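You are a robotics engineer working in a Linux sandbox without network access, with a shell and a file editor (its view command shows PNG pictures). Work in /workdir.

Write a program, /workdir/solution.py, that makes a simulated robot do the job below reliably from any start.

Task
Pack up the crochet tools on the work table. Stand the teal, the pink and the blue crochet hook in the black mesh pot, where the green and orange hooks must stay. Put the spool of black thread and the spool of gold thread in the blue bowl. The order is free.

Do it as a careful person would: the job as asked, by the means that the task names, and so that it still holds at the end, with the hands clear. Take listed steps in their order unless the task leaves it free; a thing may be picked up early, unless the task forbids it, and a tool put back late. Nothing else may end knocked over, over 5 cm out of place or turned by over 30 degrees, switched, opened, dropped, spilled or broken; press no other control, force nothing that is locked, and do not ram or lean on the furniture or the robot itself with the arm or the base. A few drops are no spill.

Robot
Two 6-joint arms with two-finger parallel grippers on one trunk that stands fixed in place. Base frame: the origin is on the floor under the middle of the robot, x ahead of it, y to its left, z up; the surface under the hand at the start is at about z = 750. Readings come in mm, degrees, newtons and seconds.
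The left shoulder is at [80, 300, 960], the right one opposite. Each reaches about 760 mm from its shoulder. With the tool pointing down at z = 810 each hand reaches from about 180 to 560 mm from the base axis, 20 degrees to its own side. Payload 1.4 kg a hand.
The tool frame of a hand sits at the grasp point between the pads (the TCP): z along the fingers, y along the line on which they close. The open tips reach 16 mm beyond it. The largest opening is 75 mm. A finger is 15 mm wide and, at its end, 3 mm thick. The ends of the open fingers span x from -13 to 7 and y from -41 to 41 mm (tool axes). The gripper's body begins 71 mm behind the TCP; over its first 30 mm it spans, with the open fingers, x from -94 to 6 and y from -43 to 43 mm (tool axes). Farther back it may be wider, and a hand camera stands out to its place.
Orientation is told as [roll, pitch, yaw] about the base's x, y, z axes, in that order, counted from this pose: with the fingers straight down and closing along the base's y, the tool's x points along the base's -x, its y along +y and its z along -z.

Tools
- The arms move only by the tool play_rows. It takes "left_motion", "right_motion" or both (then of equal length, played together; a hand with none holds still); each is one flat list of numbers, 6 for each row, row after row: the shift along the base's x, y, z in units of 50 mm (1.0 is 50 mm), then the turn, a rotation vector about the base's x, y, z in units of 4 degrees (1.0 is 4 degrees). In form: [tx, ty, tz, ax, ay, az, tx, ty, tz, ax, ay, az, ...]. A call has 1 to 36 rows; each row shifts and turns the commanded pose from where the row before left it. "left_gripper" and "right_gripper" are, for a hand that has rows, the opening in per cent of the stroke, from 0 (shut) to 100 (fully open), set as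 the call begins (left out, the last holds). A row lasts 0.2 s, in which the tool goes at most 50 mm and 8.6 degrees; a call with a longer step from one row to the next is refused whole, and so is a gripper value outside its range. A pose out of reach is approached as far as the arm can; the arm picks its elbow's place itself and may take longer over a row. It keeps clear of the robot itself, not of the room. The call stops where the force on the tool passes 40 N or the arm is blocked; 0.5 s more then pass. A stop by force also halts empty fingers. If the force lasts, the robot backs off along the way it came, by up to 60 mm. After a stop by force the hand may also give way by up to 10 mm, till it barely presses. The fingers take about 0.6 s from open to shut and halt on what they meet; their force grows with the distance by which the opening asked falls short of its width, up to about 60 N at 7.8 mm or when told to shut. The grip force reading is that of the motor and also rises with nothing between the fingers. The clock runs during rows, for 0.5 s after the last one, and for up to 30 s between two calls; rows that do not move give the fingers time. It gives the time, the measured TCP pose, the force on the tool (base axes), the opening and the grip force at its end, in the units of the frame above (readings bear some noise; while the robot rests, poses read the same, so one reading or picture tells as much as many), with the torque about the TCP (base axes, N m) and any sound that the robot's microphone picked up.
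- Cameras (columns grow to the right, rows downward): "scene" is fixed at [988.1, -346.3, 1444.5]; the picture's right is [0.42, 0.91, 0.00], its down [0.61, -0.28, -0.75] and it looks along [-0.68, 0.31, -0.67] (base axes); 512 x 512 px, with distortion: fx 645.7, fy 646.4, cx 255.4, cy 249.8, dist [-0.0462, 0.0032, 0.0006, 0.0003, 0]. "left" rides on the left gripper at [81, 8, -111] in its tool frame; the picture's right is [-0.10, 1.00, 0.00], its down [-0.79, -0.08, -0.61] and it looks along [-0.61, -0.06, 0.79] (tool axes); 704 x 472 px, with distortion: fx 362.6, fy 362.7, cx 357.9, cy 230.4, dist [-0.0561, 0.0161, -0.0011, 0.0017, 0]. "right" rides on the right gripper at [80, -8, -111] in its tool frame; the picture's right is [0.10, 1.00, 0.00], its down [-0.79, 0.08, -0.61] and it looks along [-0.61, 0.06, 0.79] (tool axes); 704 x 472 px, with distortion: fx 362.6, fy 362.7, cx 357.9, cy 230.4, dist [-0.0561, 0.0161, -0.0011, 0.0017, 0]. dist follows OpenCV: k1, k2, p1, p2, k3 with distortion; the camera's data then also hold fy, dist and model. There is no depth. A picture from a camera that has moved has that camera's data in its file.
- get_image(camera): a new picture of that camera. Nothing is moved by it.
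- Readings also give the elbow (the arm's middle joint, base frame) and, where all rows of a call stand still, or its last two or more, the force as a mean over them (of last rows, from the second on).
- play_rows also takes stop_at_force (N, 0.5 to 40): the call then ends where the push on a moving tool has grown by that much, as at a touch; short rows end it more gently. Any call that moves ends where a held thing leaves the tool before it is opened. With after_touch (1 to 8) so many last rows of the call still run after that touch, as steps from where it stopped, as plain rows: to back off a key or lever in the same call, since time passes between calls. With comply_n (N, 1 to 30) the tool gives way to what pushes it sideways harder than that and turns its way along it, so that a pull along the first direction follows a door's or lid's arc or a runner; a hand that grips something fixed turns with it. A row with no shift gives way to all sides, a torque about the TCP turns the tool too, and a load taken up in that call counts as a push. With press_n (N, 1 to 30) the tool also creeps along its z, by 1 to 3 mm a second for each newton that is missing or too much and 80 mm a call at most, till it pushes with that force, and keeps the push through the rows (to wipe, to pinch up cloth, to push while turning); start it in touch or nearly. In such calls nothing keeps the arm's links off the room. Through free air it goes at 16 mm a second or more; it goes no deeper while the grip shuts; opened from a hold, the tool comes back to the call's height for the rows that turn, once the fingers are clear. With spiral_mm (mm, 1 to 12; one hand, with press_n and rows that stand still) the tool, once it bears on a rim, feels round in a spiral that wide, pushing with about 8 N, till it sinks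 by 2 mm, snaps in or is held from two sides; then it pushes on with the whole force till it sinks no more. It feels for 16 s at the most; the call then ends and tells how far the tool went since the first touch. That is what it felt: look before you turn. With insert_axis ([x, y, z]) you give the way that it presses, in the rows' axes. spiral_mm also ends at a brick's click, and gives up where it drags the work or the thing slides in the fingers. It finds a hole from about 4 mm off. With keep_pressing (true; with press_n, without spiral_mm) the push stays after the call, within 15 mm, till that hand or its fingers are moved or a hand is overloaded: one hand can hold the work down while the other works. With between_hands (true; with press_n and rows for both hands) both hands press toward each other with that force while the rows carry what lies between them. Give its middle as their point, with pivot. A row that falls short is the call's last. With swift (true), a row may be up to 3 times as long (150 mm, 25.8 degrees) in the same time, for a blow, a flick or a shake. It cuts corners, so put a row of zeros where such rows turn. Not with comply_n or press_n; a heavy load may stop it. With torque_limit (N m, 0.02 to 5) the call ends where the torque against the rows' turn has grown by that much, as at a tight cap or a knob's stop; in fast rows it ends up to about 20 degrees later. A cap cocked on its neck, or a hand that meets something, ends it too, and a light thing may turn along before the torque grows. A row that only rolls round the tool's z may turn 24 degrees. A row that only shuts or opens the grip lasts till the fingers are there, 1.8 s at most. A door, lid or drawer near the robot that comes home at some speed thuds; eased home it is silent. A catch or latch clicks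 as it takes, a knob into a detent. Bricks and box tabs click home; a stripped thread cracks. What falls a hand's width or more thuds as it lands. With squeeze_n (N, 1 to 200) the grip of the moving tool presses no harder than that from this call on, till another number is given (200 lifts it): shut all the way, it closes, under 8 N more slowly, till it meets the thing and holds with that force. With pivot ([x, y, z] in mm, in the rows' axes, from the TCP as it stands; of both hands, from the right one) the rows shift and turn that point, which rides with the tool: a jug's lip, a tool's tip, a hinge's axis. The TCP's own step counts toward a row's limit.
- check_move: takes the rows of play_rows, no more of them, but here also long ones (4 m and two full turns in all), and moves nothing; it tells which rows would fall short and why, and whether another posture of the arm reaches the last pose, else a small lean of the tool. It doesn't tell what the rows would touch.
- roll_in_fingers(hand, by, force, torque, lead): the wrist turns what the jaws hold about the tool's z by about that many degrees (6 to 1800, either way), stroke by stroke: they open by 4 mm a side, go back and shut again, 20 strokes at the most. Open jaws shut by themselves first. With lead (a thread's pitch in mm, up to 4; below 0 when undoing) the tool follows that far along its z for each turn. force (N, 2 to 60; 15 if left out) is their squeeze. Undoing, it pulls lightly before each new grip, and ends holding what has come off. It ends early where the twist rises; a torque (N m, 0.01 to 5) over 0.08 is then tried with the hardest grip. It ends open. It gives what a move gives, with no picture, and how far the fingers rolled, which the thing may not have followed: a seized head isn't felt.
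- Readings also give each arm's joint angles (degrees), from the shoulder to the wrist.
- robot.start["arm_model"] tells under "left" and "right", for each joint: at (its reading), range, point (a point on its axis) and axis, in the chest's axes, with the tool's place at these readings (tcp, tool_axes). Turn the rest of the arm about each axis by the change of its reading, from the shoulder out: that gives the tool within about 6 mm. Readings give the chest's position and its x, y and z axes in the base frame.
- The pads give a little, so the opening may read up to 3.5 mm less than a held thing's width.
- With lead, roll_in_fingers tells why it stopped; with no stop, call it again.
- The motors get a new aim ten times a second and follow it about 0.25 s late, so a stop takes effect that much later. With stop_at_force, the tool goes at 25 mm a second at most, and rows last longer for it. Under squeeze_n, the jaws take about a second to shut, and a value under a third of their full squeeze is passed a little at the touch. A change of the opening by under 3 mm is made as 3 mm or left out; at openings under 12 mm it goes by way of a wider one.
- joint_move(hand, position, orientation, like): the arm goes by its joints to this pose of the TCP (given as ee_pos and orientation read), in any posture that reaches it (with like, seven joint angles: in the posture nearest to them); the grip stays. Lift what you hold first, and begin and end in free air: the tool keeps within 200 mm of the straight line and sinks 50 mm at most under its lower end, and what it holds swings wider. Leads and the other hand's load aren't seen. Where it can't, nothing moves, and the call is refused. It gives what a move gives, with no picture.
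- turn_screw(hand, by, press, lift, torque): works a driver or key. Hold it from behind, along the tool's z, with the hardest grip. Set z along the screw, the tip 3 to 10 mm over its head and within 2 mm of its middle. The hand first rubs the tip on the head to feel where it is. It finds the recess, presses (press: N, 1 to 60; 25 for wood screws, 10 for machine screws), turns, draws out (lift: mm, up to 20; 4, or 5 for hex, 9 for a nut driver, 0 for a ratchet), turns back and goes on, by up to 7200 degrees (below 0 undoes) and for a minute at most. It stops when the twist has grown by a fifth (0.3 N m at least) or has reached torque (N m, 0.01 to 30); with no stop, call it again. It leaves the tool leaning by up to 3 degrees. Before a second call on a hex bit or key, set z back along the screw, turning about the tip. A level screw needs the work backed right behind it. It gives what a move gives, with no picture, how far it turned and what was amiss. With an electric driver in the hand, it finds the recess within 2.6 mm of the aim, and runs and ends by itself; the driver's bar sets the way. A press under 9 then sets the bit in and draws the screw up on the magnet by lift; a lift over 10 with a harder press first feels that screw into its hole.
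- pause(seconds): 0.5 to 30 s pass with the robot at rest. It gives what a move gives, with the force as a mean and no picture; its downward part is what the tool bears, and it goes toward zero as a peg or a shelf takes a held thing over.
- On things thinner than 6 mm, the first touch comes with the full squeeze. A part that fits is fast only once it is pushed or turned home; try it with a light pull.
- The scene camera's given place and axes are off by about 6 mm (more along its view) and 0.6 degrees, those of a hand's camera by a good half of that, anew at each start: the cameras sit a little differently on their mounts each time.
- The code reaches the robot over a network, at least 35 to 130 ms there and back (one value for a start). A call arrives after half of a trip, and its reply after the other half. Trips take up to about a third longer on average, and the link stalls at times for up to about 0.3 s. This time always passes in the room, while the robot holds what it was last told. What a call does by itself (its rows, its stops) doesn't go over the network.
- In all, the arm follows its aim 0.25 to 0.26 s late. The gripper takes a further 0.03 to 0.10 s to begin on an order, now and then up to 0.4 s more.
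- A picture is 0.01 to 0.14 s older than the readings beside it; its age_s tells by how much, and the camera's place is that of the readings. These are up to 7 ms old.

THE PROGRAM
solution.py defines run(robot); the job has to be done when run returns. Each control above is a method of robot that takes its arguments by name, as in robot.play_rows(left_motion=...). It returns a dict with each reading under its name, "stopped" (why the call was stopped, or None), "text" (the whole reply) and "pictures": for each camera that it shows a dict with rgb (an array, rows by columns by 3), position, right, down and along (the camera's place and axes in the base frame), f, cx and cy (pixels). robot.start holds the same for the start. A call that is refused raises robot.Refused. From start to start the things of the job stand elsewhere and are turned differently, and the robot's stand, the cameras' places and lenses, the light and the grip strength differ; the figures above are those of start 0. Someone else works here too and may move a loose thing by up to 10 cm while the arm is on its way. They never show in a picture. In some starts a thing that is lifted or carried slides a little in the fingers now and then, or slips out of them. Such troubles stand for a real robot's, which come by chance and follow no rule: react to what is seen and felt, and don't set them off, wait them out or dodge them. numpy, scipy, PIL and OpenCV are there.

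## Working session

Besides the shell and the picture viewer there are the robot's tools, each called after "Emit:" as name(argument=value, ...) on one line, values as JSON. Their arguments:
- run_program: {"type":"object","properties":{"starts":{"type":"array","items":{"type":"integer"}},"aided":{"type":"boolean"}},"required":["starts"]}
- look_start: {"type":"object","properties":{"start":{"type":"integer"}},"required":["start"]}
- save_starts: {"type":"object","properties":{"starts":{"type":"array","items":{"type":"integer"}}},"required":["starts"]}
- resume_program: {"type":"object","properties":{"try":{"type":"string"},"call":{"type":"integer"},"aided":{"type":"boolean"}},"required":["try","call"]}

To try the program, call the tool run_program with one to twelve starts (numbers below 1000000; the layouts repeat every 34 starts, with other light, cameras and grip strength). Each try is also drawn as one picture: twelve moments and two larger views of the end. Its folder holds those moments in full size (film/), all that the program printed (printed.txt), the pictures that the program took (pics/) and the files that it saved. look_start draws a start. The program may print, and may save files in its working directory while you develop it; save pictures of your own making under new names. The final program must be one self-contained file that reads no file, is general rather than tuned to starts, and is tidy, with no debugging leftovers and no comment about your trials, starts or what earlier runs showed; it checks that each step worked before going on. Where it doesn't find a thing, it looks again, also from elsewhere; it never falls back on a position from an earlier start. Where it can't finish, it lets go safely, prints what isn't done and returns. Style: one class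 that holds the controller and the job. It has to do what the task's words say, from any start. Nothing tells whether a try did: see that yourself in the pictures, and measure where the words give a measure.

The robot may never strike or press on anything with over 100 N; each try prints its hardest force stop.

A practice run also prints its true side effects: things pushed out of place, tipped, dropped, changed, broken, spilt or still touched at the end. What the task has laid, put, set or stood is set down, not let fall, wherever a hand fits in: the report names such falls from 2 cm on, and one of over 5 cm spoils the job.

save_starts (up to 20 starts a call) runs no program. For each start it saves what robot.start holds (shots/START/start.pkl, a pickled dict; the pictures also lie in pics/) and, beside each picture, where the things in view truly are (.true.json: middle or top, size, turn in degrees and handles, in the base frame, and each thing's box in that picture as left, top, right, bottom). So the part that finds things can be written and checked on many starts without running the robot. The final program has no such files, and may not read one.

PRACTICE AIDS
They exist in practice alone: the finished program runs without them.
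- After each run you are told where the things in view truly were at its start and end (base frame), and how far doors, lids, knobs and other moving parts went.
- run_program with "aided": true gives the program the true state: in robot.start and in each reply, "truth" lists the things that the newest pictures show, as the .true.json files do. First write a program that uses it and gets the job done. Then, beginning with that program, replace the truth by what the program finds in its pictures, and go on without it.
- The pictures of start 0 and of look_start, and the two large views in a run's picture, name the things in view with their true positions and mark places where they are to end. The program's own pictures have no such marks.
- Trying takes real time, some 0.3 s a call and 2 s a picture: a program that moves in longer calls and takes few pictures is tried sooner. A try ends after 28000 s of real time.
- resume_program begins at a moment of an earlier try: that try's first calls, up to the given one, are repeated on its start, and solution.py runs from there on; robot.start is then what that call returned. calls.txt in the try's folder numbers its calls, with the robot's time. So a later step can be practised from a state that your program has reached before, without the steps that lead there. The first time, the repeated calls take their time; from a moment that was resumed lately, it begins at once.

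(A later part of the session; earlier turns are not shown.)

```bash
cd /workdir; wc -l src/*; cat src/a_head.py src/b_kin.py src/c_cam.py
```

```text
   17 src/a_head.py
  128 src/b_kin.py
  223 src/c_cam.py
  328 src/d_see.py
  118 src/e_room.py
  250 src/k_ctl.py
  225 src/l_plan.py
  398 src/m_job.py
 1687 total
"""Pack up the crochet tools: three hooks into the mesh pot, two spools into the blue bowl.

The robot first photographs the table with both hand cameras and calibrates its arms on the
cloth's texture. Every grasp and every release is then planned against what the cameras show,
looked at again from close by, and checked afterwards. Units are mm and degrees, in the base frame.
"""
from types import SimpleNamespace as Record

import cv2
import numpy as np
from scipy import ndimage
from scipy.optimize import least_squares, minimize
from scipy.spatial.transform import Rotation

TABLE = 750.0
UP = np.array([0.0, 0.0, 1.0])

# ---------------------------------------------------------------- the arms

SIDE = {"left": 1, "right": -1}
OTHER = {"left": "right", "right": "left"}
STROKE = 75.0
UPPER_ARM, FOREARM, WRIST, STRAIGHT_ELBOW = 264.0, 252.25, 74.0, 13.76
WRIST_TO_TCP = np.array([44.0, 0.0, 166.3])
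JOINT_LOW = np.array([-148.0, -88.0, 30.0, -88.0, 2.0, -118.0])
JOINT_HIGH = np.array([173.0, 118.0, 175.0, 88.0, 178.0, 118.0])
FINGERS_DOWN = np.diag([-1.0, 1.0, -1.0])
LINK_WEIGHTS = np.array([13.7, 9.8, 4.9, 3.9, 6.9])

# By how much friction makes each link trail its command, and which share of that the motor does not read.
FRICTION = np.array([0.32, 0.45, 0.3, 0.2, 0.28, 0.26])
UNREAD = np.array([0.44, 0, 0, 0, 0.28, 0.15])

# An arm's calibration: 6 joint offsets, 3 for the shift of its foot, 4 for the sag of joints 2 to 5
# per N m, 6 for the seat of its camera and 3 for the tilt of its foot. These are the prior's mean and spread.
ARM_MEAN = np.array([0.0] * 9 + [0.04, 0.11, 0.31, 0.63] + [0, 0, -1.3, 0, 0, 0] + [0, -1.0, 0])
ARM_SPREAD = np.array([1, 1, 1, 3, 3, 3, 12, 8, 5, 0.015, 0.04, 0.07, 0.12, 0.7, 0.5, 0.9, 0.35, 0.35, 0.35, 0.2, 0.4, 0.01])


def unit(v):
    return v / np.maximum(np.linalg.norm(v, axis=-1, keepdims=True), 1e-9)


def turn(axis, degrees):
    """Rotation matrices about the x, y or z axis (0, 1, 2)."""
    a = np.radians(degrees)
    i, j = (axis + 1) % 3, (axis + 2) % 3
    m = np.zeros(np.shape(a) + (3, 3))
    m[..., axis, axis] = 1
    m[..., i, i] = m[..., j, j] = np.cos(a)
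    m[..., j, i] = np.sin(a)
    m[..., i, j] = -np.sin(a)
    return m


def from_rotvec(degrees):
    return Rotation.from_rotvec(degrees, degrees=True).as_matrix()


def to_rotvec(matrix):
    return Rotation.from_matrix(matrix).as_rotvec(degrees=True)


def attitude(heading, pitch=0.0, bank=0.0, roll=0.0):
    """Tool axes for fingers that lean from straight down toward a heading, the camera behind them."""
    return turn(2, heading) @ turn(0, bank) @ turn(1, np.negative(pitch)) @ FINGERS_DOWN @ turn(2, roll)


def foot(hand):
    return np.array([60.0, 300.0 * SIDE[hand], 960.0])


def chain(hand, q):
    """Shoulder, elbow, wrist joint, wrist centre and TCP, the wrist's axes and the tool's axes."""
    q1, q2, q3, q4, q5, q6 = np.moveaxis(q, -1, 0)
    swing = turn(2, -SIDE[hand] * q1)
    wrist_axes = swing @ turn(1, q2 + q3 + q4)
    tool = wrist_axes @ turn(0, -SIDE[hand] * (q5 - 90)) @ turn(2, -SIDE[hand] * q6)
    links = [foot(hand) + 20 * swing[..., 0], UPPER_ARM * (swing @ turn(1, q2))[..., 2],
             FOREARM * (swing @ turn(1, q2 + q3 - STRAIGHT_ELBOW))[..., 2],
             WRIST * wrist_axes[..., 2], tool @ WRIST_TO_TCP]
    return np.cumsum(np.stack(links, -2), -2), wrist_axes, tool


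def forward(hand, q):
    points, _, tool = chain(hand, q)
    return points[..., 4, :], tool


def inverse(hand, p, axes):
    """Joint angles for a tool pose; out of reach, the elbow's angle lies below its range."""
    w = p - axes @ WRIST_TO_TCP - foot(hand)
    swing = np.degrees(np.arctan2(w[..., 1], w[..., 0]))
    m = turn(2, -swing) @ axes
    pitch = np.arctan2(m[..., 0, 2], m[..., 2, 2]) % (2 * np.pi)
    out = np.hypot(w[..., 0], w[..., 1]) - 20 - WRIST * np.sin(pitch)
    rise = w[..., 2] - WRIST * np.cos(pitch)
    cosine = (out ** 2 + rise ** 2 - UPPER_ARM ** 2 - FOREARM ** 2) / (2 * UPPER_ARM * FOREARM)
    bend = np.arccos(np.clip(cosine, -1, 1)) - np.sqrt(2 * np.maximum(cosine - 1, 0))
    lift = np.arctan2(out, rise) - np.arctan2(FOREARM * np.sin(bend), UPPER_ARM + FOREARM * np.cos(bend))
    q2, q3 = np.degrees(lift), np.degrees(bend) + STRAIGHT_ELBOW
    q5 = 90 + SIDE[hand] * np.degrees(np.arcsin(np.clip(m[..., 1, 2], -1, 1)))
    q6 = -SIDE[hand] * np.degrees(np.arctan2(m[..., 1, 0], m[..., 1, 1]))
    return np.stack([-SIDE[hand] * swing, q2, q3, np.degrees(pitch) - q2 - q3, q5, q6], -1)


def joint_margin(q):
    return np.minimum(q - JOINT_LOW, JOINT_HIGH - q).min(-1)


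def within_limits(q):
    """Joint angles held to their ranges; where the elbow is too straight, the hand is drawn in along the arm."""
    short = np.maximum(JOINT_LOW[2] - q[..., 2:3], 0)
    return np.clip(q + short * [0, -0.5, 1, -0.5, 0, 0], JOINT_LOW, JOINT_HIGH)


def joint_error(hand, q, calibration):
    """How far the links stand from the motors' readings: fixed offsets and sag under their weight."""
    points, wrist_axes, tool = chain(hand, q)
    masses = np.concatenate([(points[..., :3, :] + points[..., 1:4, :]) / 2, points[..., 3:4, :],
                             (points[..., 4, :] + tool @ [-40.0, 0, -95])[..., None, :]], -2)
    error = np.zeros(np.shape(q)) + calibration[:6]
    for j in range(4):
        axis = wrist_axes[..., 1] if j < 3 else -SIDE[hand] * wrist_axes[..., 0]
        moment = (LINK_WEIGHTS[j:, None] * (masses[..., j:, :] - points[..., j:j + 1, :])).sum(-2) / 1000
        error[..., j + 1] += calibration[9 + j] * (moment[..., 0] * axis[..., 1] - moment[..., 1] * axis[..., 0])
    return error


def true_chain(hand, q, calibration):
    """Where the joints and the TCP truly are at the motors' angles, and the tool's axes."""
    points, _, tool = chain(hand, q + joint_error(hand, q, calibration))
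    tilt = from_rotvec(calibration[19:])
    return (points - foot(hand)) @ tilt.T + foot(hand) + calibration[6:9], tilt @ tool


def true_pose(hand, q, calibration):
    points, tool = true_chain(hand, q, calibration)
    return points[..., 4, :], tool


def motor_angles(hand, p, axes, calibration):
    tilt = from_rotvec(calibration[19:])
    q = inverse(hand, (p - calibration[6:9] - foot(hand)) @ tilt + foot(hand), tilt.T @ axes)
    return q - joint_error(hand, q - calibration[:6], calibration)
# ---------------------------------------------------------------- cameras

# Hull of one finger, measured from its pad, and the outlines of both as the left camera sees them.
FINGER_HULL = np.array([(7, 0, 17), (7, 3.5, 16), (7, 10, -14), (7, 25, -54), (7, 25, -72), (7, 2, -72),
                        (-6, 0, 17), (-13, 0, 13), (-60, 2, -30), (-94, 2, -50), (-94, 25, -72)], float)
FINGER_OUTLINES = [
    [(6, -40.8, 15.4), (6, -43, 6), (6, -45.3, -7.5), (6, -46.6, -12.7), (6, -50.7, -21.2), (6, -54.8, -29.8)],
    [(6, 40.5, 13.9), (6, 42.4, 1.5), (6, 45, -10.6), (6, 47.1, -16.7), (6, 51.7, -28.7)],
    [(4.5, -37.5, 16.4), (-1.6, -37.5, 15.7), (-8.1, -38, 13.8), (-18.2, -38.7, 5.5), (-36.5, -40, -12.4)],
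    [(4.1, 37.5, 17.7), (-5.3, 37.5, 18.7), (-15.1, 38, 13.9), (-25.4, 38.7, 5.7), (-41.7, 40, -11.4)]]


def nominal_seat(hand):
    """Place and axes (right, down, along) of a hand's camera in the tool frame."""
    s = SIDE[hand]
    axes = [[-0.0974 * s, -0.787, -0.6092], [0.9952, -0.077 * s, -0.0597 * s], [0, -0.6122, 0.7907]]
    return np.array([80.45, 7.9 * s, -111.5]), Rotation.from_matrix(axes).as_matrix()


def make_view(name, picture):
    axes = Rotation.from_matrix(np.column_stack([picture[k] for k in ("right", "down", "along")])).as_matrix()
    lens = np.array([[picture["f"], 0, picture["cx"]], [0, picture.get("fy", picture["f"]), picture["cy"]], [0, 0, 1.0]])
    return Record(name=name, rgb=np.asarray(picture["rgb"]), place=np.array(picture["position"], float), axes=axes,
                  lens=lens, dist=np.array(picture.get("dist", np.zeros(5)), float))


def project(view, points):
    """Pixels of points; what lies behind or far beside the camera lands outside the picture."""
    c = (points - view.place) @ view.axes
    depth = np.maximum(c[..., 2], 0.6 * np.hypot(c[..., 0], c[..., 1]) + 1e-6)
    x, y = c[..., 0] / depth, c[..., 1] / depth
    k1, k2, p1, p2, k3 = view.dist
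    r2 = x * x + y * y
    gain = 1 + r2 * (k1 + r2 * (k2 + r2 * k3))
    u = x * gain + 2 * p1 * x * y + p2 * (r2 + 2 * x * x)
    v = y * gain + 2 * p2 * x * y + p1 * (r2 + 2 * y * y)
    return np.stack([view.lens[0, 0] * u + view.lens[0, 2], view.lens[1, 1] * v + view.lens[1, 2]], -1)


def rays(view, pixels):
    flat = cv2.undistortPoints(np.asarray(pixels, float).reshape(-1, 1, 2), view.lens, view.dist)[:, 0]
    return unit(np.column_stack([flat, np.ones(len(flat))]) @ view.axes.T)


def meet_plane(origin, directions, point, normal=UP):
    return origin + directions * (((point - origin) @ normal) / (directions @ normal))[..., None]


def sample(image, pixels):
    """The image's values at pixels of any shape; 0 outside."""
    flat = pixels.reshape(-1, 2).astype(np.float32)
    rows = np.resize(flat, (-(-len(flat) // 512), 512, 2))
    values = cv2.remap(image, rows, None, cv2.INTER_LINEAR)
    return values.reshape((-1,) + image.shape[2:])[:len(flat)].reshape(pixels.shape[:-1] + image.shape[2:])


def blur(image, sigma):
    return cv2.GaussianBlur(image, (0, 0), sigma)


def fill_hull(mask, view, points):
    ahead = (points - view.place) @ view.axes[:, 2] > 5
    if ahead.sum() > 2:
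        cv2.fillConvexPoly(mask, cv2.convexHull(project(view, points[ahead]).astype(np.int32)), 1)
    return mask


def robot_mask(view, arms, margin):
    """1 where the robot hides the room; arms maps a hand to its joint points, tool axes and opening."""
    mask = np.zeros(view.rgb.shape[:2], np.uint8)
    ball = unit(np.array(np.meshgrid(*[[-1.0, 0, 1]] * 3)).reshape(3, -1).T)
    for hand, (joints, tool, opening) in arms.items():
        for s in (1, -1):
            fill_hull(mask, view, joints[4] + ((FINGER_HULL + [0, opening / 2, 0]) * [1, s, 1]) @ tool.T)
        body = np.array(np.meshgrid([7.0, -95], [-50.0, 50], [-63.0, -100])).reshape(3, -1).T
        fill_hull(mask, view, joints[4] + body @ tool.T)
        if hand != view.name:
            neck, stalk, lens = joints[4] + np.array([[-44, 0, -100], [-20, 0, -124], [86, 0, -124]]) @ tool.T
            for a, b, radius in [(joints[0], joints[1], 45), (joints[1], joints[2], 45), (joints[2], joints[3], 62),
                                 (joints[3], neck, 42), (stalk, lens, 14)]:
                fill_hull(mask, view, np.vstack([a + radius * ball, b + radius * ball]))
    return cv2.dilate(mask, np.ones((2 * margin + 1,) * 2, np.uint8))


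def seat_from_fingers(hand, views):
    """The camera's place in the tool frame, from the outline of the open fingers, which never moves."""
    slopes = []
    for view in views:
        grey = blur(np.log(view.rgb.mean(2, dtype=np.float32) + 10), 0.8)
        slopes.append(np.hypot(cv2.Sobel(grey, cv2.CV_32F, 1, 0), cv2.Sobel(grey, cv2.CV_32F, 0, 1)))
    edges = np.sqrt(np.minimum(np.median(slopes, 0), 0.8)).astype(np.float32)
    edges -= blur(edges, 5)
    outline = np.vstack([np.linspace(a, b, 8) for line in FINGER_OUTLINES for a, b in zip(line, line[1:])])
    outline[:, 1] *= SIDE[hand]
    place, axes = nominal_seat(hand)
    camera = Record(place=np.zeros(3), axes=axes, lens=views[0].lens, dist=views[0].dist)
    for span, steps, sigma in ((10, 21, 1.5), (1.6, 9, 0.7), (0.4, 9, 0.5)):
        places = place + np.array(np.meshgrid(*[np.linspace(-span, span, steps)] * 3)).reshape(3, -1).T
        place = places[sample(blur(edges, sigma), project(camera, outline - places[:, None])).mean(1).argmax()]
    return place


# ---------------------------------------------------------------- registration on the cloth

def table_grid(step):
    x, y = np.meshgrid(np.arange(270.0, 920, step), np.arange(-500.0, 500, step), indexing="ij")
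    return np.stack([x, y, np.full_like(x, TABLE)], -1)


CLOTH_STEP = 1.5
CLOTH = table_grid(CLOTH_STEP)


def pixel_size(view, points):
    """Length on the table that one pixel covers."""
    return ((points - view.place) ** 2).sum(-1) / max(view.place[2] - TABLE, 1) / view.lens[0, 0]


def cloth_texture(view):
    """The bare cloth's mottling as seen from above, and the weight that each of its cells deserves."""
    smooth = blur(view.rgb.astype(np.float32), 1.2)
    bare = (np.ptp(smooth, axis=2) < 0.22 * (smooth.max(2) + 25)) & (smooth.mean(2) < 115) & (view.hidden == 0)
    bare = cv2.erode(bare.astype(np.uint8), np.ones((5, 5), np.uint8)).astype(np.float32)
    pixels, size = project(view, CLOTH), pixel_size(view, CLOTH)
    valid = ((sample(bare, pixels) > 0.99) & (size < 3.5)).astype(np.float32)
    grey = sample(np.log(blur(view.rgb.mean(2, dtype=np.float32), 0.8) + 12), pixels) * valid
    fine, broad = (blur(grey, sigma) / (blur(valid, sigma) + 1e-4) for sigma in (1.2, 7))
    return np.clip(fine - broad, -0.12, 0.12) * valid, (valid / (1 + size)).astype(np.float32)


def blend_textures(textures):
    weight = sum(w for _, w in textures)
    return sum(t * w for t, w in textures) / (weight + 1e-6), weight


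def match_textures(a, b, radius, step=16, half=16):
    """Pairs of table points at which two textures show the same patch, outliers removed."""
    shared = cv2.blur(((a[1] > 0) & (b[1] > 0)).astype(np.float32), (2 * half + 1,) * 2)
    edge = half + radius
    pairs = []
    for i, j in np.argwhere(shared[edge:-edge:step, edge:-edge:step] > 0.7) * step + edge:
        fit = cv2.matchTemplate(b[0][i - edge:i + edge + 1, j - edge:j + edge + 1],
                                a[0][i - half:i + half + 1, j - half:j + half + 1], cv2.TM_CCOEFF_NORMED)
        r, c = np.unravel_index(fit.argmax(), fit.shape)
        if fit[r, c] > 0.5 and 0 < r < 2 * radius and 0 < c < 2 * radius:
            peak = [k - radius + (f[0] - f[2]) / (2 * (f[0] + f[2] - 2 * f[1]) - 1e-9)
                    for k, f in ((r, fit[r - 1:r + 2, c]), (c, fit[r, c - 1:c + 2]))]
            pairs.append((CLOTH[i, j], CLOTH[i, j] + CLOTH_STEP * np.append(peak, 0)))
    pairs = np.array(pairs).reshape(-1, 2, 3)
    if len(pairs) < 8:
        return pairs[:0]
    warp, inliers = cv2.findHomography(pairs[:, 0, :2].copy(), pairs[:, 1, :2].copy(), cv2.RANSAC, 3.0)
    return pairs[:0] if warp is None or inliers.sum() < 8 else pairs[inliers.ravel() > 0]


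def register(view, reference, radii, spread):
    """Correct a view's pose till its cloth agrees with the reference; False leaves it as it was."""
    place, axes, change = view.place, view.axes, np.zeros(6)
    for radius in radii:
        pairs = match_textures(cloth_texture(view), reference, radius, step=12)
        if len(pairs) < 10:
            view.place, view.axes = place, axes
            return False
        seen = (pairs[:, 0] - view.place) @ view.axes

        def misfit(x):
            hits = meet_plane(place + x[:3], seen @ (from_rotvec(x[3:]) @ axes).T, TABLE * UP)
            return np.append((hits - pairs[:, 1])[:, :2], x / np.repeat(spread, 3))

        change = least_squares(misfit, change, loss="soft_l1").x
        view.place, view.axes = place + change[:3], from_rotvec(change[3:]) @ axes
    return True


def camera_pose(hand, q, seat, calibration):
    p, tool = true_pose(hand, q, calibration)
    return p + tool @ (seat + calibration[13:16]), tool @ from_rotvec(calibration[16:19]) @ nominal_seat(hand)[1]


def soften(errors, scale):
    """Errors for a least-squares fit in which outliers count less."""
    return errors / (1 + (errors / scale) ** 2) ** 0.25


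def adjust(views, seats, calibrations, scene_pose):
    """Bundle adjustment of the views' poses and both arms' calibrations over all pairs of views."""
    textures = [cloth_texture(view) for view in views]
    index, seen, spread = [], [], []
    for a in range(len(views)):
        for b in range(a):
            pairs = match_textures(textures[a], textures[b], 6, step=22)
            index += [(a, b)] * len(pairs)
            seen.append(np.stack([(pairs[:, k] - views[v].place) @ views[v].axes for k, v in enumerate((a, b))], 1))
            spread.append(0.6 + 0.3 * (pixel_size(views[a], pairs[:, 0]) + pixel_size(views[b], pairs[:, 1])))
    index, seen, spread = np.array(index, int).reshape(-1, 2), np.vstack(seen), np.concatenate(spread)
    places, axes = np.array([v.place for v in views]), np.array([v.axes for v in views])
    own = {name: [i for i, v in enumerate(views) if v.name == name] for name in ("scene", *SIDE)}

    def unpack(x):
        change = x[:6 * len(views)].reshape(-1, 6)
        arms = dict(zip(SIDE, x[6 * len(views):].reshape(2, -1)))
        return places + change[:, :3], from_rotvec(change[:, 3:]) @ axes, arms

    def misfit(x):
        place, axis, arms = unpack(x)
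        hits = meet_plane(place[index], np.einsum("nkij,nkj->nki", axis[index], seen), TABLE * UP)
        terms = [soften((hits[:, 0] - hits[:, 1])[:, :2] / spread[:, None], 1)]
        for name, rows in own.items():
            if rows and name == "scene":
                terms += [(place[rows] - scene_pose[0]) / 5, to_rotvec(axis[rows] @ scene_pose[1].T) / 0.45]
            elif rows:
                p, a = camera_pose(name, np.array([views[i].q for i in rows]), seats[name], arms[name])
                terms += [soften((place[rows] - p) / 0.7, 1.5), soften(to_rotvec(axis[rows] @ a.transpose(0, 2, 1)) / 0.13, 1.5)]
        terms += [(arms[hand] - ARM_MEAN) / ARM_SPREAD for hand in SIDE]
        return np.concatenate([t.ravel() for t in terms])

    start = np.concatenate([np.zeros(6 * len(views)), calibrations["left"], calibrations["right"]])
    place, axis, arms = unpack(least_squares(misfit, start, method="lm", ftol=1e-3, max_nfev=8 * len(start)).x)
    for view, p, a in zip(views, place, axis):
        view.place, view.axes = p, a
    return arms
```

```bash
cd /workdir; cat src/k_ctl.py
```

```text
# ---------------------------------------------------------------- the controller and the job

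# Viewpoints of the left hand (TCP, heading, pitch, bank); the right hand takes their mirror images.
SURVEY = [((430, 290, 960), -75, 0, 5), ((560, 215, 975), -85, 12, 28), ((540, 120, 985), -35, 31, 0),
          ((430, 150, 985), -25, 9, 0), ((370, -50, 960), -20, 20, -5), ((400, 60, 950), 10, 0, -15), ((490, 110, 965), 70, 5, -15)]
SURVEY_SHIFTS = [(0, 0, 0), (-25, 20, 10), (-20, -20, -15)]
PARK = ((330, 340, 985), 0, 5, 0)

SPOOLS, LOOSE_HOOKS, POT_HOOKS = ("black", "gold"), ("teal", "pink", "blue"), ("green", "orange")

# Styles of grip on a hook (side and lean, see hook_grips) with their penalties, and the stubs left beyond the fingers.
HOOK_STYLES = {(1, -20): 1.0, (1, 0): 0.0, (1, 12): 0.0, (1, 24): 0.5, (-1, 0): 0.0, (-1, 15): 0.3, (-1, 23): 0.6, (-1, 30): 1.0, (-1, 38): 2.5}
END_STUBS, MIDDLE_STUBS = (15, 20, 11), (70, 50, 30, 15)
SQUEEZE = 25
MOST_TRIES, MOST_SURVEYS = 7, 18


class Setback(Exception):
    """A step did not work out; the job looks again and goes on from what it then sees."""


def kind(name):
    return "hook" if is_hook(name) else "spool"


def cheapest(plans, complaint):
    if not any(plans):
        raise Setback(complaint)
    return min(filter(None, plans), key=lambda plan: plan.cost)


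class Packer:
    def __init__(self, robot):
        self.robot = robot
        self.reading = robot.start
        self.calibration = {hand: ARM_MEAN.copy() for hand in SIDE}
        self.seat = {hand: nominal_seat(hand)[0] for hand in SIDE}
        self.command = {hand: self.read_pose(hand) for hand in SIDE}
        self.lead = {hand: np.zeros(6) for hand in SIDE}
        self.drift = {hand: np.zeros(6) for hand in SIDE}
        self.goal = {hand: self.joints(hand) for hand in SIDE}
        self.way_out = dict.fromkeys(SIDE)
        self.opening = {hand: STROKE for hand in SIDE}
        self.scene_pose = self.cloth = self.first_views = None
        self.heights = self.table = self.field = self.bowl = self.pot = None
        self.own_view = {}
        self.things = {}
        self.tries = dict.fromkeys(SPOOLS + LOOSE_HOOKS, 0)
        self.load = None

    # ------------------------------------------------------------ readings

    def read_pose(self, hand):
        axes = Rotation.from_euler("xyz", self.reading[hand + "_orientation"], degrees=True).as_matrix()
        return np.array(self.reading[hand + "_ee_pos"], float), axes @ FINGERS_DOWN

    def joints(self, hand):
        q = inverse(hand, *self.read_pose(hand))
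        coarse = np.delete(self.reading[hand + "_joint angles"], 2)
        return (q if np.abs(q - coarse).max() < 0.3 else coarse) - UNREAD * self.drift[hand]

    def pose(self, hand):
        """Where the tool truly is."""
        return true_pose(hand, self.joints(hand), self.calibration[hand])

    def width(self, hand):
        return self.reading[hand + "_gripper_width"]

    def solve(self, hand, p, axes):
        return motor_angles(hand, p, axes, self.calibration[hand])

    def skeleton(self, hand, q):
        return true_chain(hand, q, self.calibration[hand])

    # ------------------------------------------------------------ motion

    def play(self, hand, path, **options):
        """Command motor poses one row after another."""
        for first in range(0, len(path), 36):
            rows = []
            for p, axes in path[first:first + 36]:
                last_p, last_axes = self.command[hand]
                rows += [*((p - last_p) / 50), *(to_rotvec(axes @ last_axes.T) / 4)]
                self.command[hand] = p, axes
            try:
                self.reading = self.robot.play_rows(**{hand + "_motion": [float(v) for v in rows]}, **options)
                trouble = self.reading["stopped"] or "out of reach" in self.reading["text"] and "out of reach"
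            except self.robot.Refused as refusal:
                trouble = refusal
            if trouble:
                self.command[hand], self.goal[hand], self.lead[hand] = self.read_pose(hand), self.joints(hand), np.zeros(6)
                raise Setback(f"the {hand} arm's move was cut short ({trouble})")

    def resynchronise(self, hand):
        """Rows are relative, so after a stop the commanded pose is set outright once, in free air."""
        p, axes = forward(hand, self.goal[hand])
        angles = Rotation.from_matrix(axes @ FINGERS_DOWN).as_euler("xyz", degrees=True)
        try:
            self.reading = self.robot.joint_move(hand=hand, position=p.tolist(), orientation=angles.tolist(),
                                                 like=list(self.reading[hand + "_joint angles"]))
        except self.robot.Refused:
            return
        self.command[hand] = p, axes

    def follow(self, hand, angles, speed=35.0, rest=1):
        """Run through closely spaced joint angles at up to speed mm a row, easing in and out.

        Against friction, each motor is told a little more than its angle in the direction in which it
        drifts, and the lead that settle() has found on top of that.
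        """
        self.goal[hand], told = angles[-1], [inverse(hand, *self.command[hand])]
        for before, after in zip(angles, angles[1:]):
            self.drift[hand] = np.clip(self.drift[hand] + 2 * (after - before), -FRICTION, FRICTION)
            told.append(after + self.drift[hand] + self.lead[hand])
        angles = np.vstack([told[0], within_limits(np.array(told[1:]))])
        p, axes = forward(hand, angles)
        steps = np.max([np.linalg.norm(np.diff(p, axis=0), axis=1) / speed,
                        np.linalg.norm(to_rotvec(axes[1:] @ axes[:-1].transpose(0, 2, 1)), axis=1) / 7.5,
                        np.abs(np.diff(angles[:, 2])) / np.clip((angles[1:, 2] - STRAIGHT_ELBOW) / 7, 1, 8)], 0)
        clock = np.concatenate([[0], np.cumsum(steps + 1e-6)])
        count = int(np.ceil(clock[-1])) + 2
        pace = np.minimum(np.minimum(np.arange(1, count + 1), np.arange(count, 0, -1)), 3.0)
        times = np.cumsum(pace) / pace.sum() * clock[-1]
        path = list(zip(*forward(hand, np.column_stack([np.interp(times, clock, q) for q in angles.T]))))
        self.play(hand, path + path[-1:] * rest)

    def goal_pose(self, hand):
        return true_pose(hand, self.goal[hand], self.calibration[hand])

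    def glide(self, hand, p, axes, speed=12.0):
        """Move the tool in a straight line."""
        start, start_axes = self.goal_pose(hand)
        t = np.linspace(0, 1, 25)[:, None]
        line = start + t * (p - start)
        angles = within_limits(self.solve(hand, line, from_rotvec(t * to_rotvec(axes @ start_axes.T)) @ start_axes))
        if np.linalg.norm(true_pose(hand, angles, self.calibration[hand])[0] - line, axis=1).max() > 8:
            raise Setback(f"a straight move is beyond the {hand} arm's reach")
        self.way_out[hand] = self.way_out[hand] or (start, start_axes)
        self.follow(hand, angles, speed)

    def settle(self, hand, tolerance=2.0, tries=3):
        """Lead the joints on till the tool rests at its goal."""
        for _ in range(tries):
            if np.linalg.norm(self.pose(hand)[0] - self.goal_pose(hand)[0]) < tolerance:
                break
            self.lead[hand] = np.clip(self.lead[hand] + 0.85 * (self.goal[hand] - self.joints(hand)), -3, 3)
            self.follow(hand, np.array([self.goal[hand]] * 2), rest=0)

    def travel(self, hand, goal, **options):
        """Move by the joints along the arch that keeps clearest of everything."""
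        start = self.goal[hand]
        if np.abs(goal - start).max() < 0.5:
            return
        t = np.linspace(0, 1, 45)[:, None]
        swing, lift, bend, delay = combinations((0, -20, 20), (0, 5, 10, 18, 30), (0, 20, -20), (0, 0.17))
        detours = np.column_stack([swing, -lift - bend / 2, bend, -bend / 2, 0 * lift, 0 * lift])
        paths = (start + ramp(t, delay[:, None, None], 1 - delay[:, None, None]) * (goal - start)
                 + ramp(np.minimum(t, 1 - t), 0, 0.25) * detours[:, None])
        paths = within_limits(paths)
        efforts = np.abs(detours).sum(1) / 100 + delay / 10
        best = None
        for i in np.argsort(efforts):
            if best and best.cost < efforts[i]:
                break
            room = self.clearance(hand, paths[i], self.width(hand), self.load)
            wanted = np.minimum(np.minimum(room[0] + 120 * t[:, 0], room[-1] + 120 * (1 - t[:, 0])), 35)
            cost = efforts[i] + np.maximum(wanted - room, 0).max() / 8
            if not best or cost < best.cost:
                best = Record(cost=cost, path=paths[i], safe=room.min() > min(room[0] - 3, room[-1] - 3, 6))
        if not best.safe:
            raise Setback(f"no clear way for the {hand} arm")
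        self.lead[hand], self.way_out[hand] = np.zeros(6), None
        self.follow(hand, best.path, **options)

    def visit(self, hand, place):
        """Go to a viewpoint, given for the left hand."""
        (x, y, z), heading, pitch, bank = place
        axes = attitude(heading * SIDE[hand], pitch, bank * SIDE[hand])
        self.travel(hand, self.solve(hand, np.array([x, y * SIDE[hand], z], float), axes), rest=2)

    def park(self):
        for hand in SIDE:
            self.visit(hand, PARK)

    def holds(self, hand):
        return bool(self.load) and self.load.hand == hand

    def set_opening(self, hand, opening, rows=4, **options):
        if opening != self.opening[hand]:
            self.opening[hand] = opening
            self.play(hand, [self.command[hand]] * rows, **{hand + "_gripper": float(100 * opening / STROKE)}, **options)

    # ------------------------------------------------------------ pictures and calibration

    def photograph(self, name):
        view = make_view(name, self.robot.get_image(camera=name)["pictures"][name])
        view.arms = {hand: (self.joints(hand), self.width(hand)) for hand in SIDE}
        if name in SIDE:
            view.q = self.joints(name)
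            view.place, view.axes = camera_pose(name, view.q, self.seat[name], self.calibration[name])
        elif self.scene_pose:
            view.place, view.axes = self.scene_pose
        self.prepare(view, 4 if self.scene_pose else 14)
        return view

    def prepare(self, view, margin):
        view.hidden = robot_mask(view, {hand: (*self.skeleton(hand, q), w) for hand, (q, w) in view.arms.items()}, margin)
        develop(view)

    def survey(self, shift):
        """Pictures of the whole table from the scene camera and from all viewpoints of both hands."""
        self.park()
        views = [self.photograph("scene")]
        for hand in SIDE:
            if not self.holds(hand):
                self.set_opening(hand, STROKE)
            for p, *angles in SURVEY:
                self.visit(hand, (np.add(p, shift), *angles))
                views.append(self.photograph(hand))
                if self.cloth:
                    register(views[-1], self.cloth, (12, 5), (4, 1.5))
            self.visit(hand, PARK)
        return views

    def calibrate(self, views):
        scene, waiting = views[0], views[1:]
        stated = scene.place, scene.axes
        for hand in SIDE:
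            self.seat[hand] = seat_from_fingers(hand, [view for view in waiting if view.name == hand])
        placed, textures = [scene], [cloth_texture(scene)]
        for _ in range(3):
            for view in list(waiting):
                if register(view, blend_textures(textures), (40, 12, 5), (15, 5)):
                    waiting = [other for other in waiting if other is not view]
                    placed.append(view)
                    textures.append(cloth_texture(view))
        for _ in range(2):
            self.calibration = adjust(placed, self.seat, self.calibration, stated)
            for view in waiting:
                view.place, view.axes = camera_pose(view.name, view.q, self.seat[view.name], self.calibration[view.name])
            for view in views:
                self.prepare(view, 4)
        self.scene_pose, self.cloth = (scene.place, scene.axes), blend_textures([cloth_texture(view) for view in placed])
        for hand in SIDE:
            view = next(view for view in views if view.name == hand)
            own = Record(name=hand, rgb=view.rgb, lens=view.lens, dist=view.dist, place=self.seat[hand], axes=nominal_seat(hand)[1])
            own.hidden = robot_mask(own, {hand: (np.zeros((5, 3)), np.eye(3), STROKE)}, 10)
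            own.hidden[:14], own.place = 1, np.zeros(3)
            self.own_view[hand] = own
```

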